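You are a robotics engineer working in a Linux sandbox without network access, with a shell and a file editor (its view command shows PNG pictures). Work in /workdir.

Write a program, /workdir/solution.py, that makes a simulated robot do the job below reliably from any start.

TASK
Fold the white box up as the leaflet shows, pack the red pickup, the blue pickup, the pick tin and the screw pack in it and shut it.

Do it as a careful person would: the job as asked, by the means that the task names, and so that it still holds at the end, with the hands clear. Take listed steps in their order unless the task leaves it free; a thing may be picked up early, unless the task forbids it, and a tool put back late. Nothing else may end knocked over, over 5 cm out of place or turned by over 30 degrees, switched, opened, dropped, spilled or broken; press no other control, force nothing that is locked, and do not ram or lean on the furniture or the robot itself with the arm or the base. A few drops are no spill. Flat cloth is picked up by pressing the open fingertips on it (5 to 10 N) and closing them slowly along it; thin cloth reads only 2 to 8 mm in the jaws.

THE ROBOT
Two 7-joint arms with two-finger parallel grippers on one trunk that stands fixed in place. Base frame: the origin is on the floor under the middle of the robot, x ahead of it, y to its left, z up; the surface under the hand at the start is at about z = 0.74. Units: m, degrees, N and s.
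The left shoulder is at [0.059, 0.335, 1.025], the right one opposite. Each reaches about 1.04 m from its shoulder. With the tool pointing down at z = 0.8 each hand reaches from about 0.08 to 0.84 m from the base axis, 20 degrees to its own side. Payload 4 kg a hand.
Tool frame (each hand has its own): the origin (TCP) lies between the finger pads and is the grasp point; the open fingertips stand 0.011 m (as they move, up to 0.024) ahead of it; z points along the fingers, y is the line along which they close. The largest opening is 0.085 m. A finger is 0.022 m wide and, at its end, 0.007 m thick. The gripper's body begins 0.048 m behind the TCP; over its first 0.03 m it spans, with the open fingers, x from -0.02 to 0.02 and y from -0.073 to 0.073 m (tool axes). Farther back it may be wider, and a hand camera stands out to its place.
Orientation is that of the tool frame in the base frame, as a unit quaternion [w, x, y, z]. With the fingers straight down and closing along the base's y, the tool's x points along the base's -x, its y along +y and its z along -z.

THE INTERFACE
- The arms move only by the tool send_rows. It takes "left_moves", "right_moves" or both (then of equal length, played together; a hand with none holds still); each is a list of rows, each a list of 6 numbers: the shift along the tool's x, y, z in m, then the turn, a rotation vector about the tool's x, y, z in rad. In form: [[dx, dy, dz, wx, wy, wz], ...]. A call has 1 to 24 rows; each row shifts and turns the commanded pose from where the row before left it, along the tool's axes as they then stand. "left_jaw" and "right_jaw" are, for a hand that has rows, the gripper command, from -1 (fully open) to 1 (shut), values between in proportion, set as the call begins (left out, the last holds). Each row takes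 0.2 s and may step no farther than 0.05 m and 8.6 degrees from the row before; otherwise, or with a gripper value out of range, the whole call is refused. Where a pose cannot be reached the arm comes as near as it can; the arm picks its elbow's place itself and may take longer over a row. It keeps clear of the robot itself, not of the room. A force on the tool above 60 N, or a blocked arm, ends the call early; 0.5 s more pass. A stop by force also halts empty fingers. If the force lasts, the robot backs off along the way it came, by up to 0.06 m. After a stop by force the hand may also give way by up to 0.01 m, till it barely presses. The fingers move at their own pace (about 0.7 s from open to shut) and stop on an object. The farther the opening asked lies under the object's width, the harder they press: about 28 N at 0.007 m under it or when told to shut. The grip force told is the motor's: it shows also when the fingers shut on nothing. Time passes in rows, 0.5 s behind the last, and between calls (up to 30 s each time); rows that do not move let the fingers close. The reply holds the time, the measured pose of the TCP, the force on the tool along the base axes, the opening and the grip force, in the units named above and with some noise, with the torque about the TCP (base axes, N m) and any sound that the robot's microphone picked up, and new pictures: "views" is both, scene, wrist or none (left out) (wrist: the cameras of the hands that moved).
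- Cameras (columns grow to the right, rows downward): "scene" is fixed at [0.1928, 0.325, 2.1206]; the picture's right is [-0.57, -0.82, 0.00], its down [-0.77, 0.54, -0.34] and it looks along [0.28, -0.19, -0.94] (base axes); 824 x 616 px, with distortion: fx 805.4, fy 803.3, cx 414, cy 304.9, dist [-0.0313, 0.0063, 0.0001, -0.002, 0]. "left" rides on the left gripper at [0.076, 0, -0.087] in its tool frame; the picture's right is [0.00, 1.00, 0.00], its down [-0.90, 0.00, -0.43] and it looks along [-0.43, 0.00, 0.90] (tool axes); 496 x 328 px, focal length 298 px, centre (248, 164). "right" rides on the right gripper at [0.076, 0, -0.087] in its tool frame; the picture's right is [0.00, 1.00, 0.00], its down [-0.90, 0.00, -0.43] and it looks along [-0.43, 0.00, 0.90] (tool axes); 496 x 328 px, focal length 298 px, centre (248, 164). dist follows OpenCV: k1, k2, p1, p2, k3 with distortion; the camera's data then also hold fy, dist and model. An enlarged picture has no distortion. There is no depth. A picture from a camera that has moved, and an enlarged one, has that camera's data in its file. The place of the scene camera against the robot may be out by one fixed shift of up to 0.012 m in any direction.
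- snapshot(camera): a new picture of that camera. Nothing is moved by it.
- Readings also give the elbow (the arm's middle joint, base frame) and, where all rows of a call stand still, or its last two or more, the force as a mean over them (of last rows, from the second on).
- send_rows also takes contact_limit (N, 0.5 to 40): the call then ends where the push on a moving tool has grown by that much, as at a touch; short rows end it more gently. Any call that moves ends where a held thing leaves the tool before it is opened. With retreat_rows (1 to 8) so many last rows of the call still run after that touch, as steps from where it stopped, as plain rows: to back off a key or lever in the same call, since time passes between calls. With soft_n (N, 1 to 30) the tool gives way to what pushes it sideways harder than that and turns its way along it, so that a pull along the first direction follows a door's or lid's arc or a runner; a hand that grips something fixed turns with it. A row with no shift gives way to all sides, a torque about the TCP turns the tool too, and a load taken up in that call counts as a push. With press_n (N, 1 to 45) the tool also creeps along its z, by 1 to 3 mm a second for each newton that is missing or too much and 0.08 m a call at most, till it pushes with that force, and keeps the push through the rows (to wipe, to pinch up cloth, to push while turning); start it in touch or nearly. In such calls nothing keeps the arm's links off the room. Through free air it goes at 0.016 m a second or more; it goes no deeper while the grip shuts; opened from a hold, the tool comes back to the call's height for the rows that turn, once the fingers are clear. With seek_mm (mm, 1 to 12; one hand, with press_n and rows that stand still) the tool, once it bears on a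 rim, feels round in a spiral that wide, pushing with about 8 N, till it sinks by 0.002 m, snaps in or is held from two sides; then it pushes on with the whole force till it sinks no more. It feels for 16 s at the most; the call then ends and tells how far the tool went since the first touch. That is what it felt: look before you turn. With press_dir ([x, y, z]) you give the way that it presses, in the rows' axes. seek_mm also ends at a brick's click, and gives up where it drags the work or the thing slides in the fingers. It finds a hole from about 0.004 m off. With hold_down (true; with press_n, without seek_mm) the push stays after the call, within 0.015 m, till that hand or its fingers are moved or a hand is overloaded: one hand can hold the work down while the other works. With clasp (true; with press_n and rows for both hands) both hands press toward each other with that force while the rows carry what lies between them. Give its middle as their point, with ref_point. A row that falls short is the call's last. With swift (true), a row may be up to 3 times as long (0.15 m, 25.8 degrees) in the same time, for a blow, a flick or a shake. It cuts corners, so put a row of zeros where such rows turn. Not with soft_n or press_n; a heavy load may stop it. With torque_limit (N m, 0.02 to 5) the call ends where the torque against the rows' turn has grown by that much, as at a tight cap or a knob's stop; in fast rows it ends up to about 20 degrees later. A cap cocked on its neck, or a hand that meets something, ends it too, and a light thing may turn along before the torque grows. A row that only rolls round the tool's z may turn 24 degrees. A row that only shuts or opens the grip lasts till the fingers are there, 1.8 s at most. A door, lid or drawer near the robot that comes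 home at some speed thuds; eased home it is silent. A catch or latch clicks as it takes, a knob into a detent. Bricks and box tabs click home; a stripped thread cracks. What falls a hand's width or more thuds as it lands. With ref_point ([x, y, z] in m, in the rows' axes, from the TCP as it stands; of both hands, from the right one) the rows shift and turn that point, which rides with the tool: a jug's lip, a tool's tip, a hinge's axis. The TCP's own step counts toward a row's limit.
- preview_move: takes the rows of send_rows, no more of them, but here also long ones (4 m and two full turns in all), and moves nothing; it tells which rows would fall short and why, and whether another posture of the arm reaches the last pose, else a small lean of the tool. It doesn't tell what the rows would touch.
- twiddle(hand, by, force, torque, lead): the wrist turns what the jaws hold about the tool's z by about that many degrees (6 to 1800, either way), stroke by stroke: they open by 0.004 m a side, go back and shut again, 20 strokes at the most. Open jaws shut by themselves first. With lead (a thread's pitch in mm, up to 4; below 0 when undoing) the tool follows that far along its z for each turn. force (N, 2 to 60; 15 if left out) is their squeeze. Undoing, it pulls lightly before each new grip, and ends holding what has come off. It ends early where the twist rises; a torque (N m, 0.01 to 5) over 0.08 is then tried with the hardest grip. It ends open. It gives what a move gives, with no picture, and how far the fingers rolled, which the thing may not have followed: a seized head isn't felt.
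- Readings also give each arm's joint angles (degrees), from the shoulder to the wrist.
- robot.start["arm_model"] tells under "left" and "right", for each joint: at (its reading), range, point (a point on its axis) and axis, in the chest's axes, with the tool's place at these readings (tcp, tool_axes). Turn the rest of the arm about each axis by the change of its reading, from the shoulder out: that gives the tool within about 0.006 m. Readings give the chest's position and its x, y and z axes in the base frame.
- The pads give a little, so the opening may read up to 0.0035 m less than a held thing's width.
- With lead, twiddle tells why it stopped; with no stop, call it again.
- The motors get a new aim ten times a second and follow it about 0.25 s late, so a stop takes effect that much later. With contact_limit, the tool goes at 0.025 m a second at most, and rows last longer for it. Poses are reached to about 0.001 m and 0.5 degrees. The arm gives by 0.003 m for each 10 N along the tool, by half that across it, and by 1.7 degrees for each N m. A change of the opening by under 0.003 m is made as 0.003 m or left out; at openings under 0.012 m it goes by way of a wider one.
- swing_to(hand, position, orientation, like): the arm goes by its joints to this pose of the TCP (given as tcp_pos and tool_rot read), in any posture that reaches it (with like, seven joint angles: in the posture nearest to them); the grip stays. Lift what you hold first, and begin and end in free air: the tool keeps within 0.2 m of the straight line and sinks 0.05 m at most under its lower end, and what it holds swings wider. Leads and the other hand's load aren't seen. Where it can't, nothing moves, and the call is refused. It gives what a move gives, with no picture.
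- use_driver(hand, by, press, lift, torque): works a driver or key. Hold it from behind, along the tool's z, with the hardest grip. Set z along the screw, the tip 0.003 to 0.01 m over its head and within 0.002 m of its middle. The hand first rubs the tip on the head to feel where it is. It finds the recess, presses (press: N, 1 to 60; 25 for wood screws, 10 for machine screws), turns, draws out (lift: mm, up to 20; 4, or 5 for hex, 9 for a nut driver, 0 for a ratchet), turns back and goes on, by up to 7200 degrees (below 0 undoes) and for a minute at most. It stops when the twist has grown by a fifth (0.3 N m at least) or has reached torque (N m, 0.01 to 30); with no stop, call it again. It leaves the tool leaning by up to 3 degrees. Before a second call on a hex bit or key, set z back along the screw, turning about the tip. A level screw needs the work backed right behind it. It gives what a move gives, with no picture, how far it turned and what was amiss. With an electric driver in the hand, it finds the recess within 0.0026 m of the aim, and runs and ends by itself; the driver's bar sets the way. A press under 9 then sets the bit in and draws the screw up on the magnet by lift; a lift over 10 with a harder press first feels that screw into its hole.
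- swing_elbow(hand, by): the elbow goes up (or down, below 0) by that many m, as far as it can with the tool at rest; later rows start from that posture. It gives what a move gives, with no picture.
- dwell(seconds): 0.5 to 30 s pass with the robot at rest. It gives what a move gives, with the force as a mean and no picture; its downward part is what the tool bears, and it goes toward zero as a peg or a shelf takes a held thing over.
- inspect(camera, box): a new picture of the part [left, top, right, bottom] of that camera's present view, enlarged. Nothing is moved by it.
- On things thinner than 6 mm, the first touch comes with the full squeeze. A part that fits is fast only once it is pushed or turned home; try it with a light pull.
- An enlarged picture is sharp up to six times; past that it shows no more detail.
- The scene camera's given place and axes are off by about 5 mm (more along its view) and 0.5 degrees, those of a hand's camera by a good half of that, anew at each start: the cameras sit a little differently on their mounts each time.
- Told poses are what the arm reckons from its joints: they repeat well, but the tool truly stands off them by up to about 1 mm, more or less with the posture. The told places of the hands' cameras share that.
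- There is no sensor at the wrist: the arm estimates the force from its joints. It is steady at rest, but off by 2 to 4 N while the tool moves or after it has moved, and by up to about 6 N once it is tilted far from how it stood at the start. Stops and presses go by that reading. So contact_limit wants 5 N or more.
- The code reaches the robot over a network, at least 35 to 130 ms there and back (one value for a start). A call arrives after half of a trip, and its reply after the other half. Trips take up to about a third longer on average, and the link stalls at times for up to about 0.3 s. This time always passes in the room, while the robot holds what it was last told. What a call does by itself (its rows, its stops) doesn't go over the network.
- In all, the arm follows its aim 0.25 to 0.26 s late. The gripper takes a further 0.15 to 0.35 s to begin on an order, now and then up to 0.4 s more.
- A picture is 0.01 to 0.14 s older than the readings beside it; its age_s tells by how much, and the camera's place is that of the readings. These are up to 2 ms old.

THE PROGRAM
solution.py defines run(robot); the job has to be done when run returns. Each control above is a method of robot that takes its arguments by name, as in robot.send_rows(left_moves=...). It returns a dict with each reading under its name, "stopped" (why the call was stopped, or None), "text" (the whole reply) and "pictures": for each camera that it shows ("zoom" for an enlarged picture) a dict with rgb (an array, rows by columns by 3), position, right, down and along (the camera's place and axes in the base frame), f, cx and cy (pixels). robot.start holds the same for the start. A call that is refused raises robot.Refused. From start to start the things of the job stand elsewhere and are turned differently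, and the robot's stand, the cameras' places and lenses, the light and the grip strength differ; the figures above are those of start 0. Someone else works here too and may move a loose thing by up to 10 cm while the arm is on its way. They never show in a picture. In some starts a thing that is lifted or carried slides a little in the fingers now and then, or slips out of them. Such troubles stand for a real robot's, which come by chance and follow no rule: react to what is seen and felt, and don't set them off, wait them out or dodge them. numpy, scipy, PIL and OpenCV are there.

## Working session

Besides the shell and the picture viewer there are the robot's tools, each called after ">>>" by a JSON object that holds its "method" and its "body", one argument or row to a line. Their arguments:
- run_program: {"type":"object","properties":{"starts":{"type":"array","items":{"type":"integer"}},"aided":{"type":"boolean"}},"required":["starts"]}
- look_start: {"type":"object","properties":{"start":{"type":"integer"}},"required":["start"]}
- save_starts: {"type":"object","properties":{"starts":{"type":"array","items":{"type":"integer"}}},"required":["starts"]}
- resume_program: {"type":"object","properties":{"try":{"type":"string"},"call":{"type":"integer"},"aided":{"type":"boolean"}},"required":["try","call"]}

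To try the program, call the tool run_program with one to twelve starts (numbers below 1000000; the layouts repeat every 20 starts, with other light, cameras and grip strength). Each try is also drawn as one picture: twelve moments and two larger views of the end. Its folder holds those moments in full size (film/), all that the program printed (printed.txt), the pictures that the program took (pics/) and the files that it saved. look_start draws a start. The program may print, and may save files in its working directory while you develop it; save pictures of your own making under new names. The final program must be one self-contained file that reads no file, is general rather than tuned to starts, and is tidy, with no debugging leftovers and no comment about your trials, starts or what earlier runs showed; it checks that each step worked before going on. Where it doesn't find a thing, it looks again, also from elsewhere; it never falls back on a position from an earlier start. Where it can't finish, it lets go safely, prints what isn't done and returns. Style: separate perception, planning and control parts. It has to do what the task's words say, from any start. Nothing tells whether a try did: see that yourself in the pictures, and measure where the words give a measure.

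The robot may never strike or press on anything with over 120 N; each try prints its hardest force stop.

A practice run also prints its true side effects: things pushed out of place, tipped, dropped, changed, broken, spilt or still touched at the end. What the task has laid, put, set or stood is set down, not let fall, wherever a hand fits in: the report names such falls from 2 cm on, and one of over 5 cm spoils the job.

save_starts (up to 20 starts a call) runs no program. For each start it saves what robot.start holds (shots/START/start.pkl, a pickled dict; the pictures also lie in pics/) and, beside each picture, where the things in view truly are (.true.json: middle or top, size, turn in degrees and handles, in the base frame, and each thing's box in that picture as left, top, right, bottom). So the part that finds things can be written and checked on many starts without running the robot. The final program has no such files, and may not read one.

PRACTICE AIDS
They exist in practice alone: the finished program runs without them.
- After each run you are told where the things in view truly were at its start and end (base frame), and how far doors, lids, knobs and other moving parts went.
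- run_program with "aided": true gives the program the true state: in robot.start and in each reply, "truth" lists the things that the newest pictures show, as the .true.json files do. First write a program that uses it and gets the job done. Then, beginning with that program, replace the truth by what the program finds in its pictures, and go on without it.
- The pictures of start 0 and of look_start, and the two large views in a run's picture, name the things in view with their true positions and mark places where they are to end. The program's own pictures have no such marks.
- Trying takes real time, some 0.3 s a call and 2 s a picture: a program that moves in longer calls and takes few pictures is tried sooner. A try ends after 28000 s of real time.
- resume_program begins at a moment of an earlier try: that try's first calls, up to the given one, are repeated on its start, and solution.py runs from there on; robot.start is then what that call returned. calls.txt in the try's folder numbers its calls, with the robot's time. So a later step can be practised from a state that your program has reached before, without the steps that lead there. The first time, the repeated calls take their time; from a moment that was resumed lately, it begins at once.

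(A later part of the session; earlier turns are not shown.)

>>> {"method": "run_program", "body": {
  "starts": [11,12,14,15,16,17,18,19],
  "aided": true
}}

```text
start 11: the program ran to its end; ended at 858 s after 398 calls; force stops 0; side effects: none; picture: runs/065_start11/film.png
truly, at the start (base frame, m): white box middle [0.57, 0.101, 0.741], turned -23.0 degrees; red pickup middle [0.458, -0.26, 0.75], turned 90.0 degrees; white box inside top [0.57, 0.103, 0.743], turned -23.0 degrees; blue pickup middle [0.654, -0.153, 0.75], turned -153.0 degrees; pick tin middle [0.852, -0.205, 0.749], turned 76.0 degrees; screw pack middle [0.655, -0.247, 0.749], turned -163.0 degrees; white box left side middle [0.468, 0.144, 0.741], turned to 0.0 degrees (shut 90.0, open 0.0); white box front wall middle [0.531, 0.008, 0.741], turned to -0.0 degrees (shut 90.0, open 0.0); white box back wall middle [0.609, 0.194, 0.741], turned to -0.0 degrees (shut 90.0, open 0.0); white box left front ear middle [0.428, 0.049, 0.741], turned to -0.0 degrees (shut 90.0, open 0.0); white box wall top middle [0.52, -0.017, 0.741], turned to -0.0 degrees (shut 90.0, open 0.0); white box left back ear middle [0.507, 0.236, 0.741], turned to 0.0 degrees (shut 90.0, open 0.0); white box right side middle [0.672, 0.058, 0.741], turned to 0.0 degrees (shut 90.0, open 0.0); white box inner wall middle [0.51, -0.042, 0.741], turned to 0.0 degrees (shut 90.0, open 0.0); white box right front ear middle [0.632, -0.036, 0.741], turned to -0.0 degrees (shut 90.0, open 0.0); white box right back ear middle [0.71, 0.151, 0.741], turned to 0.0 degrees (shut 90.0, open 0.0)
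truly, at the end (base frame, m): white box middle [0.507, 0.104, 0.741], turned 1.0 degrees; white box inside top [0.507, 0.106, 0.743], turned 1.0 degrees; blue pickup middle [0.483, 0.078, 0.753], turned 1.0 degrees; white box wall top middle [0.508, 0.03, 0.79], turned to 78.5 degrees (shut 90.0, open 0.0); white box front wall middle [0.508, 0.027, 0.766], turned to 89.5 degrees (shut 90.0, open 0.0); white box inner wall middle [0.508, 0.034, 0.767], turned to 100.5 degrees (shut 90.0, open 0.0); white box lid flap middle [0.507, 0.039, 0.769], turned to 86.7 degrees (shut 90.0, open 0.0); white box lid middle [0.506, 0.111, 0.789], turned to 93.0 degrees (shut 90.0, open 0.0); white box right lid wing middle [0.589, 0.109, 0.771], turned to 87.7 degrees (shut 90.0, open 0.0); white box right side middle [0.593, 0.105, 0.766], turned to 89.3 degrees (shut 90.0, open 0.0); white box left lid wing middle [0.424, 0.107, 0.771], turned to 87.8 degrees (shut 90.0, open 0.0); white box left side middle [0.42, 0.103, 0.766], turned to 89.8 degrees (shut 90.0, open 0.0); white box back wall middle [0.505, 0.182, 0.766], turned to 87.4 degrees (shut 90.0, open 0.0); white box right back ear middle [0.565, 0.178, 0.766], turned to 89.6 degrees (shut 90.0, open 0.0); white box left back ear middle [0.446, 0.177, 0.766], turned to 89.4 degrees (shut 90.0, open 0.0); cream dome knob middle [0.63, -0.325, 0.749], turned 90.0 degrees
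truly, parts that move: white box left side turns from 90 (shut) to 0 (open) degrees: 0 at the start, 0 to 131.1 on the way, 89.8 at the end; white box front wall turns from 90 (shut) to 0 (open) degrees: -0 at the start, -0 to 91.6 on the way, 89.5 at the end; white box back wall turns from 90 (shut) to 0 (open) degrees: -0 at the start, -1.3 to 90.5 on the way, 87.4 at the end; white box left front ear turns from 90 (shut) to 0 (open) degrees: -0 at the start, -0 to 133.7 on the way, 89.6 at the end; white box wall top turns from 90 (shut) to 0 (open) degrees: -0 at the start, -0 to 80.2 on the way, 78.5 at the end; white box left back ear turns from 90 (shut) to 0 (open) degrees: 0 at the start, 0 to 147.9 on the way, 89.4 at the end; white box right side turns from 90 (shut) to 0 (open) degrees: 0 at the start, 0 to 136.6 on the way, 89.3 at the end; white box inner wall turns from 90 (shut) to 0 (open) degrees: 0 at the start, 0 to 113.8 on the way, 100.5 at the end
DONE

start 12: the program ran to its end; ended at 839 s after 386 calls; force stops 0; side effects: none; picture: runs/065_start12/film.png
truly, at the start (base frame, m): white box middle [0.481, 0.086, 0.741], turned -6.0 degrees; red pickup middle [0.384, -0.197, 0.75], turned 43.0 degrees; white box inside top [0.481, 0.087, 0.743], turned -6.0 degrees; blue pickup middle [0.476, -0.189, 0.75], turned -79.0 degrees; pick tin middle [0.603, -0.109, 0.749], turned 129.0 degrees; screw pack middle [0.591, -0.265, 0.749], turned 178.0 degrees; white box right side middle [0.591, 0.074, 0.741], turned to 0.0 degrees (shut 90.0, open 0.0); white box back wall middle [0.491, 0.186, 0.741], turned to -0.0 degrees (shut 90.0, open 0.0); white box right back ear middle [0.601, 0.174, 0.741], turned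 to 0.0 degrees (shut 90.0, open 0.0); white box front wall middle [0.47, -0.014, 0.741], turned to -0.0 degrees (shut 90.0, open 0.0); white box right front ear middle [0.58, -0.027, 0.741], turned to -0.0 degrees (shut 90.0, open 0.0); white box wall top middle [0.468, -0.042, 0.741], turned to -0.0 degrees (shut 90.0, open 0.0); box leaflet middle [0.787, 0.128, 0.873], turned -92.0 degrees; white box left side middle [0.371, 0.097, 0.741], turned to 0.0 degrees (shut 90.0, open 0.0); cream dome knob middle [0.46, -0.325, 0.749], turned 90.0 degrees; white box inner wall middle [0.465, -0.069, 0.741], turned to 0.0 degrees (shut 90.0, open 0.0)
truly, at the end (base frame, m): white box middle [0.477, 0.085, 0.741], turned 1.0 degrees; red pickup middle [0.45, 0.115, 0.753], turned -180.0 degrees; white box inside top [0.477, 0.086, 0.743], turned 1.0 degrees; blue pickup middle [0.45, 0.058, 0.753], turned 1.0 degrees; pick tin middle [0.527, 0.114, 0.752], turned -170.0 degrees; white box wall top middle [0.478, 0.011, 0.79], turned to 80.9 degrees (shut 90.0, open 0.0); white box front wall middle [0.478, 0.008, 0.766], turned to 89.5 degrees (shut 90.0, open 0.0); white box inner wall middle [0.478, 0.015, 0.767], turned to 98.1 degrees (shut 90.0, open 0.0); white box lid flap middle [0.478, 0.019, 0.769], turned to 86.9 degrees (shut 90.0, open 0.0); white box lid middle [0.477, 0.092, 0.789], turned to 92.7 degrees (shut 90.0, open 0.0); white box left lid wing middle [0.394, 0.088, 0.771], turned to 87.8 degrees (shut 90.0, open 0.0); white box right lid wing middle [0.56, 0.09, 0.771], turned to 87.7 degrees (shut 90.0, open 0.0); white box left side middle [0.391, 0.083, 0.766], turned to 89.7 degrees (shut 90.0, open 0.0); white box right side middle [0.564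, 0.086, 0.766], turned to 89.2 degrees (shut 90.0, open 0.0); cream dome knob middle [0.46, -0.325, 0.749], turned 90.0 degrees; white box back wall middle [0.476, 0.162, 0.766], turned to 87.4 degrees (shut 90.0, open 0.0)
truly, parts that move: white box right side turns from 90 (shut) to 0 (open) degrees: 0 at the start, 0 to 136.3 on the way, 89.2 at the end; white box back wall turns from 90 (shut) to 0 (open) degrees: -0 at the start, -1.3 to 90.5 on the way, 87.4 at the end; white box right back ear turns from 90 (shut) to 0 (open) degrees: 0 at the start, -3.7 to 144.4 on the way, 89.6 at the end; white box front wall turns from 90 (shut) to 0 (open) degrees: -0 at the start, -0 to 90.5 on the way, 89.5 at the end; white box right front ear turns from 90 (shut) to 0 (open) degrees: -0 at the start, -3.7 to 135.5 on the way, 89.6 at the end; white box wall top turns from 90 (shut) to 0 (open) degrees: -0 at the start, -0 to 97.3 on the way, 80.9 at the end; white box left side turns from 90 (shut) to 0 (open) degrees: 0 at the start, 0 to 134.7 on the way, 89.7 at the end; white box inner wall turns from 90 (shut) to 0 (open) degrees: 0 at the start, -0.4 to 110.2 on the way, 98.1 at the end
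DONE

start 14: the program ran to its end; ended at 799 s after 388 calls; force stops 0; side effects: none; picture: runs/065_start14/film.png
truly, at the start (base frame, m): white box middle [0.545, 0.192, 0.741], turned 16.0 degrees; red pickup middle [0.448, -0.111, 0.75], turned 149.0 degrees; white box inside top [0.544, 0.194, 0.743], turned 16.0 degrees; blue pickup middle [0.622, -0.151, 0.75], turned 48.0 degrees; pick tin middle [0.65, -0.031, 0.749], turned -100.0 degrees; screw pack middle [0.759, -0.114, 0.749], turned -97.0 degrees; cream dome knob middle [0.51, -0.225, 0.749], turned 90.0 degrees; control pot middle [0.489, -0.291, 0.756], turned -82.0 degrees; cream dome knob middle [0.58, -0.225, 0.749], turned 90.0 degrees; control pot middle [0.559, -0.288, 0.756], turned -102.0 degrees; white box left side middle [0.438, 0.163, 0.741], turned to 0.0 degrees (shut 90.0, open 0.0); white box back wall middle [0.518, 0.289, 0.741], turned to -0.0 degrees (shut 90.0, open 0.0); white box front wall middle [0.572, 0.095, 0.741], turned to -0.0 degrees (shut 90.0, open 0.0); white box left back ear middle [0.411, 0.259, 0.741], turned to 0.0 degrees (shut 90.0, open 0.0); control pot middle [0.629, -0.29, 0.756], turned -85.0 degrees; cream dome knob middle [0.65, -0.225, 0.749], turned 90.0 degrees
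truly, at the end (base frame, m): white box middle [0.475, 0.118, 0.741], turned 0.0 degrees; red pickup middle [0.445, 0.147, 0.753], turned -180.0 degrees; white box inside top [0.475, 0.12, 0.743], turned 0.0 degrees; blue pickup middle [0.448, 0.091, 0.753], turned -180.0 degrees; pick tin middle [0.52, 0.147, 0.752], turned -41.0 degrees; white box wall top middle [0.475, 0.045, 0.79], turned to 79.3 degrees (shut 90.0, open 0.0); white box front wall middle [0.475, 0.042, 0.766], turned to 89.5 degrees (shut 90.0, open 0.0); white box inner wall middle [0.475, 0.049, 0.767], turned to 99.7 degrees (shut 90.0, open 0.0); white box lid flap middle [0.475, 0.053, 0.77], turned to 87.0 degrees (shut 90.0, open 0.0); white box lid middle [0.475, 0.125, 0.789], turned to 92.7 degrees (shut 90.0, open 0.0); cream dome knob middle [0.51, -0.225, 0.749], turned 90.0 degrees; white box right lid wing middle [0.558, 0.122, 0.771], turned to 87.6 degrees (shut 90.0, open 0.0); white box left lid wing middle [0.392, 0.123, 0.771], turned to 87.7 degrees (shut 90.0, open 0.0); white box right side middle [0.562, 0.118, 0.766], turned to 89.2 degrees (shut 90.0, open 0.0); white box left side middle [0.389, 0.119, 0.766], turned to 89.6 degrees (shut 90.0, open 0.0); control pot middle [0.489, -0.291, 0.756], turned -82.0 degrees
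truly, parts that move: white box left side turns from 90 (shut) to 0 (open) degrees: 0 at the start, 0 to 132.7 on the way, 89.6 at the end; white box back wall turns from 90 (shut) to 0 (open) degrees: -0 at the start, -1.4 to 90.5 on the way, 87.4 at the end; white box front wall turns from 90 (shut) to 0 (open) degrees: -0 at the start, -0 to 90.5 on the way, 89.5 at the end; white box left back ear turns from 90 (shut) to 0 (open) degrees: 0 at the start, 0 to 148.4 on the way, 89.4 at the end; white box left lid wing turns from 90 (shut) to 0 (open) degrees: 0 at the start, 0 to 103 on the way, 87.7 at the end; white box lid turns from 90 (shut) to 0 (open) degrees: 0 at the start, -0.8 to 92.7 on the way, 92.7 at the end; white box left front ear turns from 90 (shut) to 0 (open) degrees: -0 at the start, -0 to 137.9 on the way, 89.6 at the end; white box lid flap turns from 90 (shut) to 0 (open) degrees: 0 at the start, -0.8 to 106.9 on the way, 87 at the end
DONE

start 15: the program ran to its end; ended at 820 s after 399 calls; force stops 0; side effects: none; picture: runs/065_start15/film.png
truly, at the start (base frame, m): white box middle [0.509, 0.165, 0.741], turned 20.0 degrees; red pickup middle [0.753, -0.116, 0.75], turned 92.0 degrees; white box inside top [0.508, 0.166, 0.743], turned 20.0 degrees; blue pickup middle [0.561, -0.058, 0.75], turned 159.0 degrees; pick tin middle [0.666, -0.041, 0.749], turned -124.0 degrees; screw pack middle [0.486, -0.172, 0.749], turned -156.0 degrees; white box back wall middle [0.475, 0.26, 0.741], turned to -0.0 degrees (shut 90.0, open 0.0); white box right side middle [0.613, 0.202, 0.741], turned to 0.0 degrees (shut 90.0, open 0.0); white box front wall middle [0.542, 0.07, 0.741], turned to -0.0 degrees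 (shut 90.0, open 0.0); white box left side middle [0.404, 0.127, 0.741], turned to 0.0 degrees (shut 90.0, open 0.0); white box right back ear middle [0.579, 0.296, 0.741], turned to 0.0 degrees (shut 90.0, open 0.0); white box wall top middle [0.552, 0.044, 0.741], turned to -0.0 degrees (shut 90.0, open 0.0); white box left back ear middle [0.371, 0.222, 0.741], turned to 0.0 degrees (shut 90.0, open 0.0); cream dome knob middle [0.51, -0.225, 0.749], turned 90.0 degrees; white box right front ear middle [0.647, 0.105, 0.741], turned to -0.0 degrees (shut 90.0, open 0.0); white box left front ear middle [0.439, 0.031, 0.741], turned to -0.0 degrees (shut 90.0, open 0.0)
truly, at the end (base frame, m): white box middle [0.479, 0.125, 0.741], turned 0.0 degrees; white box inside top [0.479, 0.127, 0.743], turned 0.0 degrees; blue pickup middle [0.455, 0.1, 0.753], turned 180.0 degrees; pick tin middle [0.531, 0.154, 0.752], turned -64.0 degrees; white box wall top middle [0.48, 0.052, 0.79], turned to 80.1 degrees (shut 90.0, open 0.0); white box front wall middle [0.48, 0.049, 0.766], turned to 89.5 degrees (shut 90.0, open 0.0); white box inner wall middle [0.48, 0.056, 0.767], turned to 98.9 degrees (shut 90.0, open 0.0); white box lid flap middle [0.48, 0.06, 0.77], turned to 86.9 degrees (shut 90.0, open 0.0); white box lid middle [0.479, 0.132, 0.789], turned to 92.7 degrees (shut 90.0, open 0.0); white box right lid wing middle [0.562, 0.13, 0.771], turned to 87.7 degrees (shut 90.0, open 0.0); white box left lid wing middle [0.397, 0.129, 0.771], turned to 87.8 degrees (shut 90.0, open 0.0); white box right side middle [0.566, 0.126, 0.766], turned to 89.2 degrees (shut 90.0, open 0.0); white box left side middle [0.393, 0.125, 0.766], turned to 89.9 degrees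 (shut 90.0, open 0.0); cream dome knob middle [0.51, -0.225, 0.749], turned 90.0 degrees; white box back wall middle [0.479, 0.203, 0.766], turned to 87.4 degrees (shut 90.0, open 0.0); white box right back ear middle [0.539, 0.199, 0.766], turned to 89.7 degrees (shut 90.0, open 0.0)
truly, parts that move: white box back wall turns from 90 (shut) to 0 (open) degrees: -0 at the start, -1.4 to 90.1 on the way, 87.4 at the end; white box right side turns from 90 (shut) to 0 (open) degrees: 0 at the start, 0 to 136.6 on the way, 89.2 at the end; white box front wall turns from 90 (shut) to 0 (open) degrees: -0 at the start, -0 to 91.5 on the way, 89.5 at the end; white box left side turns from 90 (shut) to 0 (open) degrees: 0 at the start, 0 to 135.1 on the way, 89.9 at the end; white box right back ear turns from 90 (shut) to 0 (open) degrees: 0 at the start, -4.4 to 145.3 on the way, 89.7 at the end; white box wall top turns from 90 (shut) to 0 (open) degrees: -0 at the start, -0.5 to 88.8 on the way, 80.1 at the end; white box left back ear turns from 90 (shut) to 0 (open) degrees: 0 at the start, -1.6 to 145 on the way, 89.4 at the end; white box right front ear turns from 90 (shut) to 0 (open) degrees: -0 at the start, -4.4 to 134.8 on the way, 89.6 at the end
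DONE

start 16: the program ran to its end; ended at 740 s after 358 calls; force stops 0; side effects: none; picture: runs/065_start16/film.png
truly, at the start (base frame, m): white box middle [0.452, 0.087, 0.741], turned -7.0 degrees; red pickup middle [0.404, -0.241, 0.75], turned 117.0 degrees; white box inside top [0.453, 0.089, 0.743], turned -7.0 degrees; blue pickup middle [0.626, -0.144, 0.75], turned 111.0 degrees; pick tin middle [0.508, -0.267, 0.749], turned 6.0 degrees; screw pack middle [0.676, -0.25, 0.749], turned 130.0 degrees; cream dome knob middle [0.46, -0.375, 0.749], turned 90.0 degrees; white box front wall middle [0.441, -0.013, 0.741], turned to -0.0 degrees (shut 90.0, open 0.0); cream dome knob middle [0.53, -0.375, 0.749], turned 90.0 degrees; white box back wall middle [0.464, 0.187, 0.741], turned to -0.0 degrees (shut 90.0, open 0.0); white box right side middle [0.562, 0.074, 0.741], turned to 0.0 degrees (shut 90.0, open 0.0); white box left side middle [0.343, 0.1, 0.741], turned to 0.0 degrees (shut 90.0, open 0.0); white box wall top middle [0.437, -0.04, 0.741], turned to -0.0 degrees (shut 90.0, open 0.0); control pot middle [0.439, -0.441, 0.756], turned -82.0 degrees; control pot middle [0.509, -0.438, 0.756], turned -102.0 degrees; white box right front ear middle [0.55, -0.028, 0.741], turned to -0.0 degrees (shut 90.0, open 0.0)
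truly, at the end (base frame, m): white box middle [0.475, 0.051, 0.741], turned 0.0 degrees; red pickup middle [0.447, 0.083, 0.753], turned -179.0 degrees; white box inside top [0.475, 0.053, 0.743], turned 0.0 degrees; blue pickup middle [0.448, 0.024, 0.753], turned -180.0 degrees; white box wall top middle [0.475, -0.023, 0.79], turned to 78.7 degrees (shut 90.0, open 0.0); white box front wall middle [0.475, -0.026, 0.766], turned to 89.5 degrees (shut 90.0, open 0.0); white box inner wall middle [0.475, -0.019, 0.767], turned to 100.3 degrees (shut 90.0, open 0.0); white box lid flap middle [0.475, -0.014, 0.77], turned to 87.1 degrees (shut 90.0, open 0.0); white box lid middle [0.475, 0.058, 0.79], turned to 92.5 degrees (shut 90.0, open 0.0); white box right lid wing middle [0.558, 0.055, 0.771], turned to 87.6 degrees (shut 90.0, open 0.0); white box left lid wing middle [0.392, 0.055, 0.771], turned to 87.7 degrees (shut 90.0, open 0.0); white box right side middle [0.562, 0.051, 0.766], turned to 89.2 degrees (shut 90.0, open 0.0); white box left side middle [0.388, 0.051, 0.766], turned to 89.6 degrees (shut 90.0, open 0.0); white box back wall middle [0.474, 0.129, 0.766], turned to 87.4 degrees (shut 90.0, open 0.0); white box right back ear middle [0.534, 0.125, 0.766], turned to 89.6 degrees (shut 90.0, open 0.0); white box left back ear middle [0.415, 0.124, 0.766], turned to 89.4 degrees (shut 90.0, open 0.0)
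truly, parts that move: white box front wall turns from 90 (shut) to 0 (open) degrees: -0 at the start, -0 to 90.5 on the way, 89.5 at the end; white box back wall turns from 90 (shut) to 0 (open) degrees: -0 at the start, -1.5 to 90.5 on the way, 87.4 at the end; white box right side turns from 90 (shut) to 0 (open) degrees: 0 at the start, 0 to 136.9 on the way, 89.2 at the end; white box left side turns from 90 (shut) to 0 (open) degrees: 0 at the start, 0 to 134.8 on the way, 89.6 at the end; white box wall top turns from 90 (shut) to 0 (open) degrees: -0 at the start, -0 to 80.4 on the way, 78.7 at the end; white box right front ear turns from 90 (shut) to 0 (open) degrees: -0 at the start, -4.9 to 136.1 on the way, 89.6 at the end; white box left lid wing turns from 90 (shut) to 0 (open) degrees: 0 at the start, -0.5 to 103.6 on the way, 87.7 at the end; white box left back ear turns from 90 (shut) to 0 (open) degrees: 0 at the start, -1.2 to 145.7 on the way, 89.4 at the end
DONE

start 17: the program ran to its end; ended at 801 s after 376 calls; force stops 0; side effects: none; picture: runs/065_start17/film.png
truly, at the start (base frame, m): white box middle [0.511, 0.097, 0.741], turned 23.0 degrees; red pickup middle [0.434, -0.125, 0.75], turned -154.0 degrees; white box inside top [0.51, 0.099, 0.743], turned 23.0 degrees; blue pickup middle [0.685, -0.156, 0.75], turned -119.0 degrees; pick tin middle [0.595, -0.142, 0.749], turned -152.0 degrees; screw pack middle [0.511, -0.214, 0.749], turned -134.0 degrees; control pot middle [0.559, -0.338, 0.756], turned -102.0 degrees; control pot middle [0.489, -0.341, 0.756], turned -82.0 degrees; white box back wall middle [0.471, 0.19, 0.741], turned to -0.0 degrees (shut 90.0, open 0.0); cream dome knob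 middle [0.51, -0.275, 0.749], turned 90.0 degrees; cream dome knob middle [0.58, -0.275, 0.749], turned 90.0 degrees; white box right back ear middle [0.573, 0.233, 0.741], turned to 0.0 degrees (shut 90.0, open 0.0); control pot middle [0.629, -0.34, 0.756], turned -85.0 degrees; white box right side middle [0.613, 0.141, 0.741], turned to 0.0 degrees (shut 90.0, open 0.0); white box lid middle [0.434, 0.278, 0.741], turned to -0.0 degrees (shut 90.0, open 0.0); cream dome knob middle [0.65, -0.275, 0.749], turned 90.0 degrees
truly, at the end (base frame, m): white box middle [0.473, 0.119, 0.741], turned -1.0 degrees; red pickup middle [0.448, 0.152, 0.753], turned -1.0 degrees; white box inside top [0.473, 0.121, 0.743], turned -1.0 degrees; blue pickup middle [0.45, 0.096, 0.753], turned -1.0 degrees; pick tin middle [0.526, 0.149, 0.752], turned -93.0 degrees; white box wall top middle [0.472, 0.046, 0.79], turned to 79.4 degrees (shut 90.0, open 0.0); white box front wall middle [0.472, 0.042, 0.766], turned to 89.5 degrees (shut 90.0, open 0.0); white box lid flap middle [0.473, 0.054, 0.772], turned to 87.5 degrees (shut 90.0, open 0.0); white box inner wall middle [0.473, 0.049, 0.767], turned to 99.6 degrees (shut 90.0, open 0.0); white box lid middle [0.473, 0.126, 0.79], turned to 92.0 degrees (shut 90.0, open 0.0); white box right lid wing middle [0.556, 0.122, 0.772], turned to 87.6 degrees (shut 90.0, open 0.0); white box left lid wing middle [0.391, 0.124, 0.772], turned to 87.7 degrees (shut 90.0, open 0.0); white box right side middle [0.56, 0.118, 0.766], turned to 89.1 degrees (shut 90.0, open 0.0); white box left side middle [0.387, 0.12, 0.766], turned to 89.6 degrees (shut 90.0, open 0.0); white box back wall middle [0.474, 0.197, 0.766], turned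 to 87.3 degrees (shut 90.0, open 0.0); white box right back ear middle [0.534, 0.192, 0.766], turned to 89.5 degrees (shut 90.0, open 0.0)
truly, parts that move: white box back wall turns from 90 (shut) to 0 (open) degrees: -0 at the start, -1.4 to 89.4 on the way, 87.3 at the end; white box right back ear turns from 90 (shut) to 0 (open) degrees: 0 at the start, -3.4 to 145.4 on the way, 89.5 at the end; white box right side turns from 90 (shut) to 0 (open) degrees: 0 at the start, 0 to 136.1 on the way, 89.1 at the end; white box lid turns from 90 (shut) to 0 (open) degrees: -0 at the start, -0.7 to 92 on the way, 92 at the end; white box left lid wing turns from 90 (shut) to 0 (open) degrees: 0 at the start, -0.6 to 103.2 on the way, 87.7 at the end; white box left back ear turns from 90 (shut) to 0 (open) degrees: 0 at the start, -1.2 to 142.6 on the way, 89.4 at the end; white box lid flap turns from 90 (shut) to 0 (open) degrees: 0 at the start, -0.9 to 107 on the way, 87.5 at the end; white box left front ear turns from 90 (shut) to 0 (open) degrees: -0 at the start, -1.2 to 134.7 on the way, 89.6 at the end
DONE

start 18: the program ran to its end; ended at 824 s after 374 calls; force stops 0; side effects: none; picture: runs/065_start18/film.png
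truly, at the start (base frame, m): white box middle [0.379, 0.129, 0.741], turned 3.0 degrees; red pickup middle [0.281, -0.121, 0.75], turned 131.0 degrees; white box inside top [0.379, 0.13, 0.743], turned 3.0 degrees; blue pickup middle [0.324, -0.251, 0.75], turned -91.0 degrees; pick tin middle [0.583, -0.21, 0.749], turned 43.0 degrees; screw pack middle [0.471, -0.182, 0.749], turned 174.0 degrees; white box front wall middle [0.384, 0.028, 0.741], turned to -0.0 degrees (shut 90.0, open 0.0); white box wall top middle [0.385, 0.001, 0.741], turned to -0.0 degrees (shut 90.0, open 0.0); jack socket middle [0.545, -0.39, 0.755], turned -96.0 degrees; white box inner wall middle [0.386, -0.026, 0.741], turned to 0.0 degrees (shut 90.0, open 0.0); control pot middle [0.479, -0.391, 0.756], turned -85.0 degrees; cream dome knob middle [0.5, -0.325, 0.749], turned 90.0 degrees; white box left front ear middle [0.274, 0.021, 0.741], turned to -0.0 degrees (shut 90.0, open 0.0); cream dome knob middle [0.43, -0.325, 0.749], turned 90.0 degrees; control pot middle [0.409, -0.389, 0.756], turned -102.0 degrees; white box right front ear middle [0.494, 0.031, 0.741], turned to -0.0 degrees (shut 90.0, open 0.0)
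truly, at the end (base frame, m): white box middle [0.406, 0.042, 0.741], turned -1.0 degrees; red pickup middle [0.378, 0.073, 0.753], turned -180.0 degrees; white box inside top [0.406, 0.044, 0.743], turned -1.0 degrees; blue pickup middle [0.38, 0.016, 0.753], turned 0.0 degrees; pick tin middle [0.454, 0.07, 0.752], turned 102.0 degrees; screw pack middle [0.451, 0.013, 0.752], turned -90.0 degrees; white box wall top middle [0.406, -0.031, 0.79], turned to 79.9 degrees (shut 90.0, open 0.0); white box front wall middle [0.406, -0.034, 0.766], turned to 89.5 degrees (shut 90.0, open 0.0); white box inner wall middle [0.406, -0.027, 0.767], turned to 99.1 degrees (shut 90.0, open 0.0); white box lid flap middle [0.406, -0.023, 0.77], turned to 86.9 degrees (shut 90.0, open 0.0); white box lid middle [0.407, 0.05, 0.789], turned to 92.7 degrees (shut 90.0, open 0.0); white box right lid wing middle [0.489, 0.046, 0.771], turned to 87.7 degrees (shut 90.0, open 0.0); white box right side middle [0.493, 0.042, 0.766], turned to 89.2 degrees (shut 90.0, open 0.0); white box left lid wing middle [0.324, 0.047, 0.771], turned to 87.8 degrees (shut 90.0, open 0.0); white box left side middle [0.32, 0.043, 0.766], turned to 89.8 degrees (shut 90.0, open 0.0); cream dome knob middle [0.43, -0.325, 0.749], turned 90.0 degrees
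truly, parts that move: white box front wall turns from 90 (shut) to 0 (open) degrees: -0 at the start, -0 to 90.5 on the way, 89.5 at the end; white box wall top turns from 90 (shut) to 0 (open) degrees: -0 at the start, -0 to 97.4 on the way, 79.9 at the end; white box inner wall turns from 90 (shut) to 0 (open) degrees: 0 at the start, 0 to 111.4 on the way, 99.1 at the end; white box left front ear turns from 90 (shut) to 0 (open) degrees: -0 at the start, -5.8 to 135.8 on the way, 89.6 at the end; white box right front ear turns from 90 (shut) to 0 (open) degrees: -0 at the start, -6.8 to 134 on the way, 89.6 at the end; white box back wall turns from 90 (shut) to 0 (open) degrees: -0 at the start, -1.4 to 90.5 on the way, 87.4 at the end; white box right back ear turns from 90 (shut) to 0 (open) degrees: 0 at the start, -6.8 to 143.6 on the way, 89.6 at the end; white box lid turns from 90 (shut) to 0 (open) degrees: 0 at the start, -0.7 to 92.7 on the way, 92.7 at the end
DONE

start 19: the program ran to its end; ended at 783 s after 371 calls; force stops 0; side effects: none; picture: runs/065_start19/film.png
truly, at the start (base frame, m): white box middle [0.453, 0.208, 0.741], turned 16.0 degrees; red pickup middle [0.325, -0.202, 0.75], turned 153.0 degrees; white box inside top [0.453, 0.21, 0.743], turned 16.0 degrees; blue pickup middle [0.71, -0.092, 0.75], turned -160.0 degrees; pick tin middle [0.464, -0.043, 0.749], turned 15.0 degrees; screw pack middle [0.483, -0.128, 0.749], turned -32.0 degrees; box leaflet middle [0.721, 0.228, 0.873], turned -85.0 degrees; white box right side middle [0.56, 0.239, 0.741], turned to 0.0 degrees (shut 90.0, open 0.0); white box front wall middle [0.481, 0.112, 0.741], turned to -0.0 degrees (shut 90.0, open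 0.0); white box back wall middle [0.425, 0.305, 0.741], turned to -0.0 degrees (shut 90.0, open 0.0); cream dome knob middle [0.41, -0.225, 0.749], turned 90.0 degrees; white box right back ear middle [0.532, 0.335, 0.741], turned to 0.0 degrees (shut 90.0, open 0.0); white box right front ear middle [0.588, 0.141, 0.741], turned to -0.0 degrees (shut 90.0, open 0.0); cream dome knob middle [0.48, -0.225, 0.749], turned 90.0 degrees; white box wall top middle [0.489, 0.085, 0.741], turned to -0.0 degrees (shut 90.0, open 0.0); white box left side middle [0.347, 0.178, 0.741], turned to 0.0 degrees (shut 90.0, open 0.0)
truly, at the end (base frame, m): white box middle [0.454, 0.126, 0.741], turned 1.0 degrees; white box inside top [0.454, 0.128, 0.743], turned 1.0 degrees; blue pickup middle [0.428, 0.102, 0.753], turned 1.0 degrees; pick tin middle [0.507, 0.157, 0.752], turned 76.0 degrees; screw pack middle [0.499, 0.1, 0.752], turned -89.0 degrees; white box wall top middle [0.456, 0.053, 0.79], turned to 78.9 degrees (shut 90.0, open 0.0); white box front wall middle [0.456, 0.049, 0.766], turned to 89.5 degrees (shut 90.0, open 0.0); white box inner wall middle [0.456, 0.056, 0.767], turned to 100.0 degrees (shut 90.0, open 0.0); white box lid flap middle [0.456, 0.061, 0.769], turned to 86.8 degrees (shut 90.0, open 0.0); white box lid middle [0.454, 0.133, 0.789], turned to 92.8 degrees (shut 90.0, open 0.0); white box left lid wing middle [0.372, 0.129, 0.771], turned to 87.8 degrees (shut 90.0, open 0.0); white box right lid wing middle [0.537, 0.132, 0.771], turned to 87.7 degrees (shut 90.0, open 0.0); white box left side middle [0.368, 0.124, 0.766], turned to 89.8 degrees (shut 90.0, open 0.0); white box right side middle [0.541, 0.128, 0.766], turned to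 89.2 degrees (shut 90.0, open 0.0); white box back wall middle [0.453, 0.204, 0.766], turned to 87.4 degrees (shut 90.0, open 0.0); white box left back ear middle [0.393, 0.198, 0.766], turned to 89.4 degrees (shut 90.0, open 0.0)
truly, parts that move: white box right side turns from 90 (shut) to 0 (open) degrees: 0 at the start, 0 to 136.6 on the way, 89.2 at the end; white box front wall turns from 90 (shut) to 0 (open) degrees: -0 at the start, -0 to 90.6 on the way, 89.5 at the end; white box back wall turns from 90 (shut) to 0 (open) degrees: -0 at the start, -1.4 to 90.5 on the way, 87.4 at the end; white box right back ear turns from 90 (shut) to 0 (open) degrees: 0 at the start, -4.3 to 143.2 on the way, 89.6 at the end; white box right front ear turns from 90 (shut) to 0 (open) degrees: -0 at the start, -4.3 to 135.1 on the way, 89.6 at the end; white box wall top turns from 90 (shut) to 0 (open) degrees: -0 at the start, -0 to 93.8 on the way, 78.9 at the end; white box left side turns from 90 (shut) to 0 (open) degrees: 0 at the start, 0 to 137.8 on the way, 89.8 at the end; white box left back ear turns from 90 (shut) to 0 (open) degrees: 0 at the start, -6.8 to 145.5 on the way, 89.4 at the end
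DONE
```

```bash
cd /workdir && cp -r src keep/src_065 && python3 tools/audit.py 065 && python3 tools/sides.py 065 | tail -30
```

```text
065_start11 extra {'drag_blank': 3} F {} arms 175 s 349 727 err [0.9 3.7 0.4] drag_blank[2, 2, -7] drag_blank[1, 2, -3] 176pinch_front:held
065_start12 extra {'drag_blank': 2} F {} arms 180 s 330 708 err [1.2 4.4 0.5] drag_blank[2, 1, -3] 340carry:touch
065_start14 extra {'drag_blank': 2} F {} arms 178 s 319 708 err [1.9 2.8 0.5] drag_blank[10, -1, 4] 160pinch_front:held 161pinch_front:held 294carry:touch 342carry:touch
065_start15 extra {'drag_blank': 2, 'raise_front': 2} F {} arms 177 s 325 715 err [1.4 4.9 0.5] drag_blank[6, -3, 5] 177pinch_front:held 326carry:touch
065_start16 extra {} F {} arms 182 s 319 718 err [0.6 3.2 0.3]
065_start17 extra {'drag_blank': 2} F {'press_tabs_home': 36} arms 178 s 320 694 err [1.7 4.9 0.6] drag_blank[-3, -2, 6] 160pinch_front:held
065_start18 extra {} F {'press_tabs_home': 42} arms 182 s 250 665 err [1.  3.  0.5] 147pinch_front:held 265carry:touch 292pick:held 316pick:held
065_start19 extra {'drag_blank': 2} F {} arms 179 s 304 705 err [1.4 4.9 0.5] drag_blank[6, 1, 4]
065_start11 n 19N 0>22>76 | f 23N 10>42>79 | FR -13N top=54 in=17 > fr=45 top=23
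065_start12 n 19N 0>24>78 | f 21N 8>40>79 | FR -14N top=58 in=14 > fr=44 top=24
065_start14 n 16N 0>23>77 | f 24N 9>6>80 | FR -13N top=56 in=16 > fr=45 top=22
065_start15 n 19N 0>24>78 | f 21N 8>40>79 | FR -13N  > fr=0 top=-2 | FR -17N top=56 in=17 > fr=43 top=26
065_start16 n 21N 0>23>78 | f 21N 8>39>79 | FR -14N top=53 in=18 > fr=45 top=23
065_start17 n 17N 0>21>77 | f 19N 9>42>79 | FR -15N top=58 in=15 > fr=43 top=26
065_start18 n 21N 0>25>80 | f 22N 5>36>80 | FR -16N top=55 in=16 > fr=44 top=25
065_start19 n 22N 0>23>80 | f 23N 6>38>79 | FR -17N top=56 in=16 > fr=41 top=29
```

View /workdir/runs/065_start11/film.png

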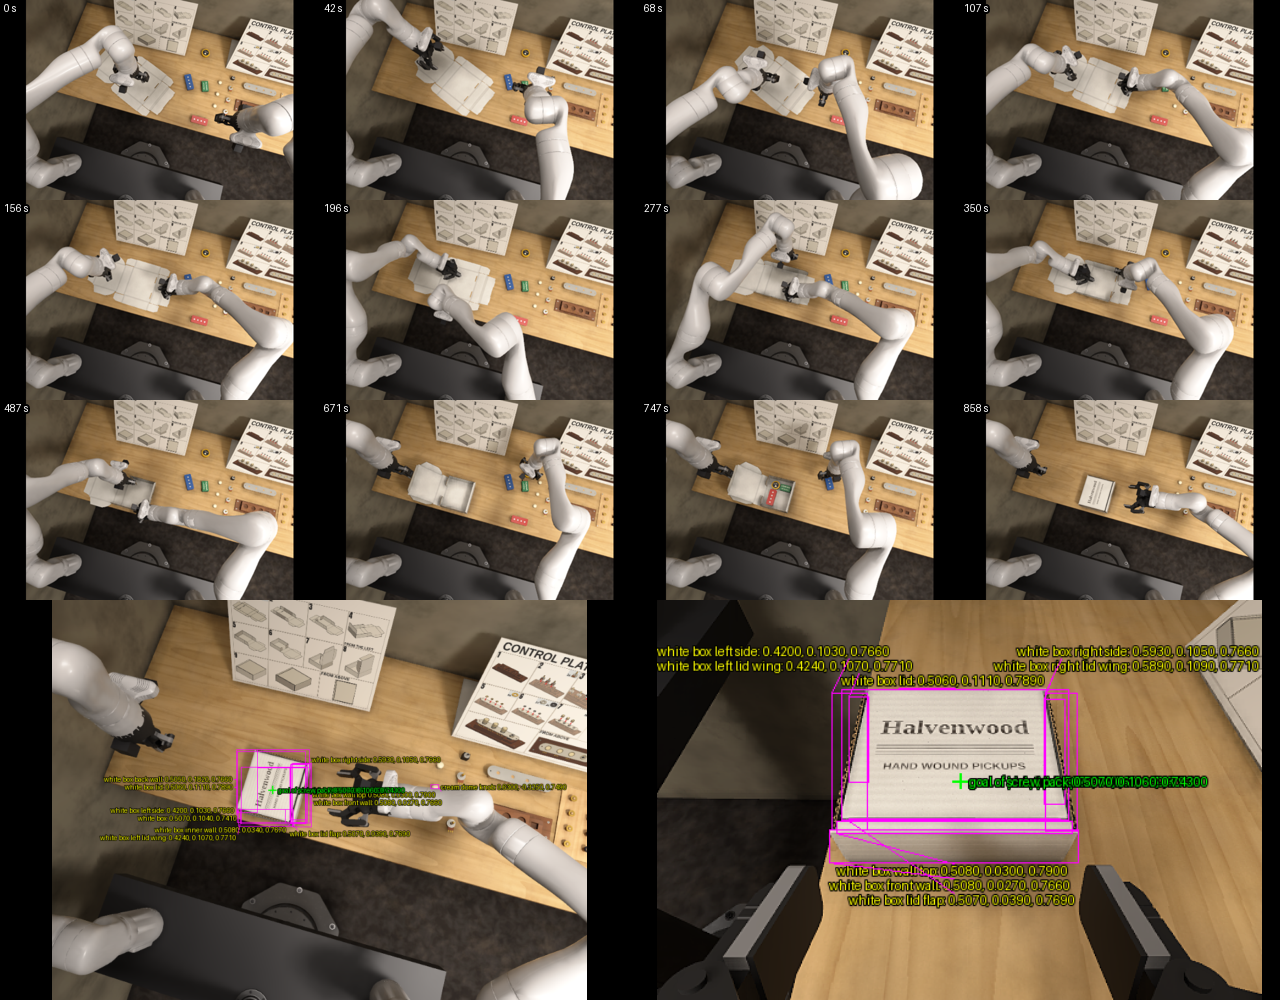

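```bash
cd /workdir && ./ps 065.18 . 170 | sed -n '/STEP 7/,/STEP 8/p'; grep -n -i -E "slip|left the tool|moved|someone" runs/065_start18/calls.txt | head
```

```text
STEP 7 pack the things call 248 t=595 real=593
250 pack:1742 l [-20 100 297] e[-0 1 -0] F[-0 -0 1] w85 
251 pack:1742 r [-29 -229 179] e[0 1 -0] F[-1 0 1] w25 
 FIT 253_pack moved [0 -0 0] bk=39 err [-0 -1 -0] true nfe=90 ffe=90 fr=90 top=80 in=99 fl=60 nw=57
255 pack:1743 l [-20 220 259] e[-0 0 -0] F[-1 0 1] w85 
256 sight:1685 r [585 -207 76] e[0 1 0] F[0 1 -0] w85 
259 pick:1702 r [585 -210 28] e[1 1 -1] F[-0 1 -1] w70 
260 pick:1703 r [585 -210 1] e[0 1 0] F[-0 0 0] w70 
261 pick:1704 r [584 -210 1] e[0 1 0] F[-0 0 0] w48 g17 
262 pick:1705 r [584 -210 33] e[0 1 0] F[0 0 -2] w48 g21 
263 carry:1720 r [449 71 68] e[-0 0 -0] F[0 1 -0] w48 g20 
264 carry:1723 r [450 71 28] e[1 0 -1] F[-1 1 1] w48 g20 
265 carry:1724 r [450 71 6] e[1 0 0] F[-0 1 2] w48 g20 STOP row 6 (right hand): changed by as much as was asked; the commanded p
266 carry:1725 r [450 71 6] e[1 0 0] F[-0 0 2] w54 
267 carry:1727 r [449 71 91] e[0 -0 0] F[-1 1 -2] w54 
268 pack_item:1761 r [0 -30 166] e[0 1 -1] F[2 2 -1] w85 
 FIT 270_pack_item moved [0 -0 0] err [-0 -1 0] true ns=90 fs=89 ffe=90 nbe=86 fbe=84 fr=90 top=80 in=99 fl=60 nw=57
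271 sight:1685 r [473 -179 77] e[1 1 -1] F[-1 0 0] w85 
274 pick:1702 r [472 -181 30] e[1 0 -0] F[-1 2 1] w58 
275 pick:1703 r [472 -181 1] e[1 0 -1] F[-1 0 1] w58 
276 pick:1704 r [472 -181 2] e[1 0 -1] F[-1 0 1] w36 g14 
277 pick:1705 r [471 -180 34] e[0 1 -0] F[-1 1 -1] w36 g14 
278 carry:1720 r [447 14 69] e[0 0 -1] F[-2 -0 1] w36 g14 
279 carry:1723 r [447 14 29] e[0 0 -1] F[-2 2 0] w36 g14 
280 carry:1724 r [447 14 5] e[0 1 0] F[-1 4 3] w36 g14 
281 carry:1725 r [447 14 4] e[-0 -0 0] F[-0 4 2] w42 
282 carry:1727 r [447 14 89] e[0 0 -1] F[-0 1 -3] w42 
283 pack_item:1761 r [0 -30 166] e[0 1 -0] F[1 2 -1] w85 
 FIT 285_pack_item moved [3 -0 0] err [0 -1 0] true ns=90 fs=89 ffe=90 nbe=86 fbe=84 fr=90 top=80 in=99 fl=60 nw=57
286 sight:1685 r [282 -120 76] e[-0 -0 -1] F[0 1 0] w85 
289 pick:1702 r [284 -123 29] e[0 -0 -1] F[0 1 -1] w60 
290 pick:1703 r [283 -122 1] e[0 0 -1] F[0 0 1] w60 
291 pick:1704 r [284 -123 1] e[0 -1 -1] F[-1 0 0] w38 g17 
292 pick:1705 r [284 -122 33] e[1 -0 0] F[-1 1 -1] w33 STOP row 4 (right hand): the held thing left the tool; the commanded pose 
293 pick:1709 r [284 -122 33] e[1 -0 0] F[-1 1 -1] w60 
294 pick:1710 r [284 -122 84] e[0 0 0] F[-0 0 -2] w60 
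295 sight:1685 r [284 -122 77] e[1 0 0] F[-1 0 -0] w85 
298 pick:1702 r [291 -115 30] e[0 -0 -0] F[1 -1 1] w60 
299 pick:1703 r [291 -115 2] e[1 -0 -0] F[-1 -0 -0] w60 
300 pick:1704 r [291 -115 2] e[1 -0 0] F[-1 -0 2] w38 g18 
301 pick:1705 r [291 -115 34] e[1 0 0] F[-2 0 -3] w38 g18 
302 carry:1720 r [379 72 69] e[1 1 -1] F[-2 -1 -2] w38 g18 
303 carry:1723 r [379 71 30] e[1 0 -0] F[-1 2 -0] w38 g18 
304 carry:1724 r [379 71 5] e[1 -0 1] F[-2 0 3] w38 g17 
305 carry:1725 r [380 71 4] e[1 -0 0] F[-2 1 2] w44 
306 carry:1727 r [380 70 89] e[1 -1 0] F[0 2 -2] w44 
307 pack_item:1761 r [0 -30 166] e[1 -0 -0] F[1 2 -1] w85 
 FIT 309_pack_item moved [0 0 0] err [1 -1 0] true ns=90 fs=89 ffe=90 nbe=86 fbe=84 fr=90 top=80 in=99 fl=60 nw=57
310 sight:1685 r [326 -250 78] e[1 -0 1] F[-0 0 1] w85 
313 pick:1702 r [325 -252 31] e[1 0 1] F[0 1 -0] w60 
314 pick:1703 r [325 -253 2] e[1 0 0] F[-1 1 1] w60 
315 pick:1704 r [325 -253 2] e[1 0 0] F[-1 1 0] w38 g18 
316 pick:1705 r [326 -252 34] e[1 0 0] F[-1 0 -1] w33 STOP row 4 (right hand): the held thing left the tool; the commanded pose 
317 pick:1709 r [325 -252 34] e[1 0 0] F[-1 0 -1] w60 
318 pick:1710 r [325 -252 85] e[1 1 1] F[-1 2 -2] w60 
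319 sight:1685 r [326 -252 77] e[2 1 0] F[-1 1 0] w85 
322 pick:1702 r [321 -251 30] e[2 0 -0] F[-0 0 0] w60 
323 pick:1703 r [321 -251 2] e[1 -0 -0] F[1 1 1] w60 
324 pick:1704 r [321 -251 2] e[1 1 0] F[1 1 0] w38 g18 
325 pick:1705 r [321 -251 34] e[2 -0 -0] F[0 1 -3] w38 g18 
326 carry:1720 r [380 14 70] e[1 0 0] F[0 1 -1] w38 g18 
327 carry:1723 r [380 15 30] e[1 1 -0] F[0 2 -0] w38 g18 
328 carry:1724 r [380 15 7] e[1 1 3] F[-0 2 4] w38 g17 
329 carry:1725 r [380 15 7] e[1 1 3] F[-0 2 0] w44 
330 carry:1727 r [380 14 90] e[1 0 1] F[-0 2 -0] w44 
331 pack_item:1761 r [1 -30 168] e[1 1 1] F[2 1 -1] w85 
 FIT 333_pack_item moved [-0 -0 0] err [0 -1 0] true ns=90 fs=89 ffe=90 nbe=86 fbe=84 fr=90 top=80 in=99 fl=60 nw=57
STEP 8 shut the lid call 333 t=738 real=681
```

```bash
cd /workdir && for d in runs/06[345]_*; do echo "$d $(grep -c -E '^[0-9]+ pick:' $d/log.txt) picks-lines, sight $(grep -c -E '^[0-9]+ sight:' $d/log.txt), search $(grep -c -E 'search:' $d/log.txt) carry $(grep -c -E '^[0-9]+ carry:' $d/log.txt) park $(grep -c choose_parking $d/log.txt)"; done; ls runs/065_start18
```

```text
runs/063_start0 24 picks-lines, sight 6, search 0 carry 30 park 2
runs/063_start13 20 picks-lines, sight 5, search 0 carry 25 park 1
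runs/063_start2 16 picks-lines, sight 4, search 0 carry 20 park 0
runs/063_start6 20 picks-lines, sight 5, search 0 carry 25 park 1
runs/064_start1 20 picks-lines, sight 5, search 0 carry 25 park 1
runs/064_start10 16 picks-lines, sight 4, search 0 carry 20 park 0
runs/064_start3 16 picks-lines, sight 4, search 0 carry 20 park 0
runs/064_start4 16 picks-lines, sight 4, search 0 carry 20 park 0
runs/064_start5 24 picks-lines, sight 7, search 1 carry 30 park 2
runs/064_start7 20 picks-lines, sight 6, search 1 carry 25 park 1
runs/064_start8 30 picks-lines, sight 7, search 0 carry 30 park 2
runs/064_start9 16 picks-lines, sight 4, search 0 carry 20 park 0
runs/065_start11 20 picks-lines, sight 5, search 0 carry 25 park 1
runs/065_start12 22 picks-lines, sight 6, search 2 carry 20 park 0
runs/065_start14 20 picks-lines, sight 6, search 1 carry 25 park 1
runs/065_start15 20 picks-lines, sight 5, search 0 carry 25 park 1
runs/065_start16 16 picks-lines, sight 4, search 0 carry 20 park 0
runs/065_start17 16 picks-lines, sight 5, search 1 carry 20 park 0
runs/065_start18 28 picks-lines, sight 6, search 0 carry 20 park 0
runs/065_start19 16 picks-lines, sight 4, search 0 carry 20 park 0
calls.pkl
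calls.txt
film
film.png
fits.txt
log.txt
pics
printed.txt
solution.py
start.pkl
state1.pkl
state2.pkl
state3.pkl
state4.pkl
state5.pkl
state6.pkl
state7.pkl
state8.pkl
views.pkl
```

```bash
cd /workdir && for r in 064.5 064.7 065.12 065.14 065.17; do echo "== $r"; ./ps $r . 120 | grep -E -B1 -A3 'search:' | cut -c1-70; done
```

```text
== 064.5
337 sight:1685 r [479 -55 78] e[-0 1 1] F[-1 0 1] w85 
340 search:1438 r [452 -45 167] e[-1 1 1] F[-1 0 -0] w85 
343 sight:1685 r [480 -56 78] e[-0 1 1] F[-1 2 -1] w85 
346 pick:1702 r [480 -57 32] e[-0 -0 1] F[-1 -1 2] w58 
347 pick:1703 r [480 -57 3] e[-0 -0 1] F[-2 0 0] w58 
== 064.7
320 sight:1685 r [489 -73 78] e[1 1 1] F[1 2 1] w85 
323 search:1438 r [461 -64 166] e[1 0 1] F[0 -0 1] w85 
326 sight:1685 r [490 -71 78] e[2 0 0] F[-0 -0 2] w85 
329 pick:1702 r [490 -72 31] e[2 0 1] F[0 1 1] w60 
330 pick:1703 r [490 -72 3] e[2 -0 1] F[1 0 2] w60 
== 065.12
307 sight:1685 r [384 -197 76] e[1 -1 -1] F[-1 2 1] w85 
310 search:1438 r [376 -194 166] e[0 -1 -2] F[1 2 -2] w85 
313 search:1438 r [391 -217 206] e[1 -1 -1] F[0 2 -0] w85 
316 sight:1685 r [421 -271 76] e[1 -1 -1] F[0 1 -0] w85 
319 pick:1702 r [420 -272 29] e[0 -1 -1] F[0 2 -0] w60 
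320 pick:1703 r [421 -272 0] e[1 -1 -2] F[1 2 1] w60 
== 065.14
327 sight:1685 r [625 -151 78] e[0 -0 1] F[0 1 -1] w85 
330 search:1438 r [567 -129 155] e[1 -0 -1] F[1 -0 0] w85 
333 sight:1685 r [626 -156 77] e[1 0 -0] F[0 0 0] w85 
336 pick:1702 r [626 -156 30] e[1 0 0] F[1 -0 0] w60 
337 pick:1703 r [626 -155 2] e[1 0 -0] F[-0 -0 -1] w60 
== 065.17
285 sight:1685 r [510 -214 78] e[-0 0 1] F[0 -0 2] w85 
288 search:1438 r [476 -202 165] e[-0 0 1] F[0 -2 1] w85 
291 sight:1685 r [509 -212 78] e[0 0 1] F[2 -2 2] w85 
294 pick:1702 r [509 -211 31] e[1 1 1] F[0 0 -1] w58 
295 pick:1703 r [509 -211 3] e[1 1 1] F[0 -1 1] w58 
```

```bash
cd /workdir && cat tools/vw.py; cat tools/items.py
```

```text
"""helpers for offline work on saved views"""
import glob,pickle,sys,cv2,numpy as np
exec(''.join(open(f).read() for f in sorted(glob.glob('/workdir/src/p*.py'))))
np.set_printoptions(suppress=True,linewidth=200,precision=1)
def rundir(r):
    r,_,k=r.partition('.'); return sorted(glob.glob(f'/workdir/runs/{r}_start{k or "*"}'))[0]
def records(r):
    out=[]
    with open(rundir(r)+'/views.pkl','rb') as f:
        while True:
            try: d=pickle.load(f)
            except EOFError: return out
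            d['picture']['rgb']=cv2.imdecode(d['picture']['rgb'],1); out.append(d)
def mkview(d,cam=None):
    if cam is None:
        cam=Camera.__new__(Camera); cam.mount=d['mount']; cam.wood=d['wood']
    v=View(cam,d['picture'],d['reading']); v.d=d; return v
def sheet(ims,cols,path='/tmp/a.jpg'):
    ims=list(ims); ims+=[np.zeros_like(ims[0])]*(-len(ims)%cols)
    cv2.imwrite(path,np.vstack([np.hstack(ims[i:i+cols]) for i in range(0,len(ims),cols)])[...,::-1],[1,88])
"""items.py [RUN ...]: item detection on the start pictures (no args) or on the views of runs"""
exec(open('/workdir/tools/vw.py').read())
import json
def check(tag,v,T,out):
    for n in ITEMS:
        f=find_item(v,n); t=T.get(n)
        if t is None:
            if f is not None: out.append(f'{tag} {n} no-truth {f[:2,3]}')
            continue
        c=np.array(t['centre'])*1000-(0,0,740); pts=apply(level_pose(*c[:2],t['yaw']),raised(item_outline(n),19)); px=v.project(pts)
        vis=(v.sample(v.clear,px[None])>.99).all()
        if f is None:
            if vis: out.append(f'{tag} {n} MISS')
            continue
        g=find_item(v,n,f[:3,3],80); g=f if g is None else g
        e=norm(g[:2,3]-c[:2]); E.setdefault(n,[]).append(e)
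        if e>8: out.append(f'{tag} {n} ERR {e:.0f}')
E={}; out=[]
if len(sys.argv)<2:
    for i in range(20):
        st=pickle.load(open(f'/workdir/shots/{i}/start.pkl','rb'))
        T={t['name']:t for c in('scene','left','right') for t in json.load(open(f'/workdir/shots/{i}/pics/000_{c}.true.json'))['things']}
        for h in HANDS: check(f'{i}{h[0]}',View(Camera(st['pictures'][h]['rgb']),st['pictures'][h],st),T,out)
for r in sys.argv[1:]:
    for d in records(r): check(r+':'+d['tag'],mkview(d),d['truth'],out)
print('\n'.join(out)); print({n:(len(e),round(np.median(e),1),round(max(e),1)) for n,e in E.items()})
```

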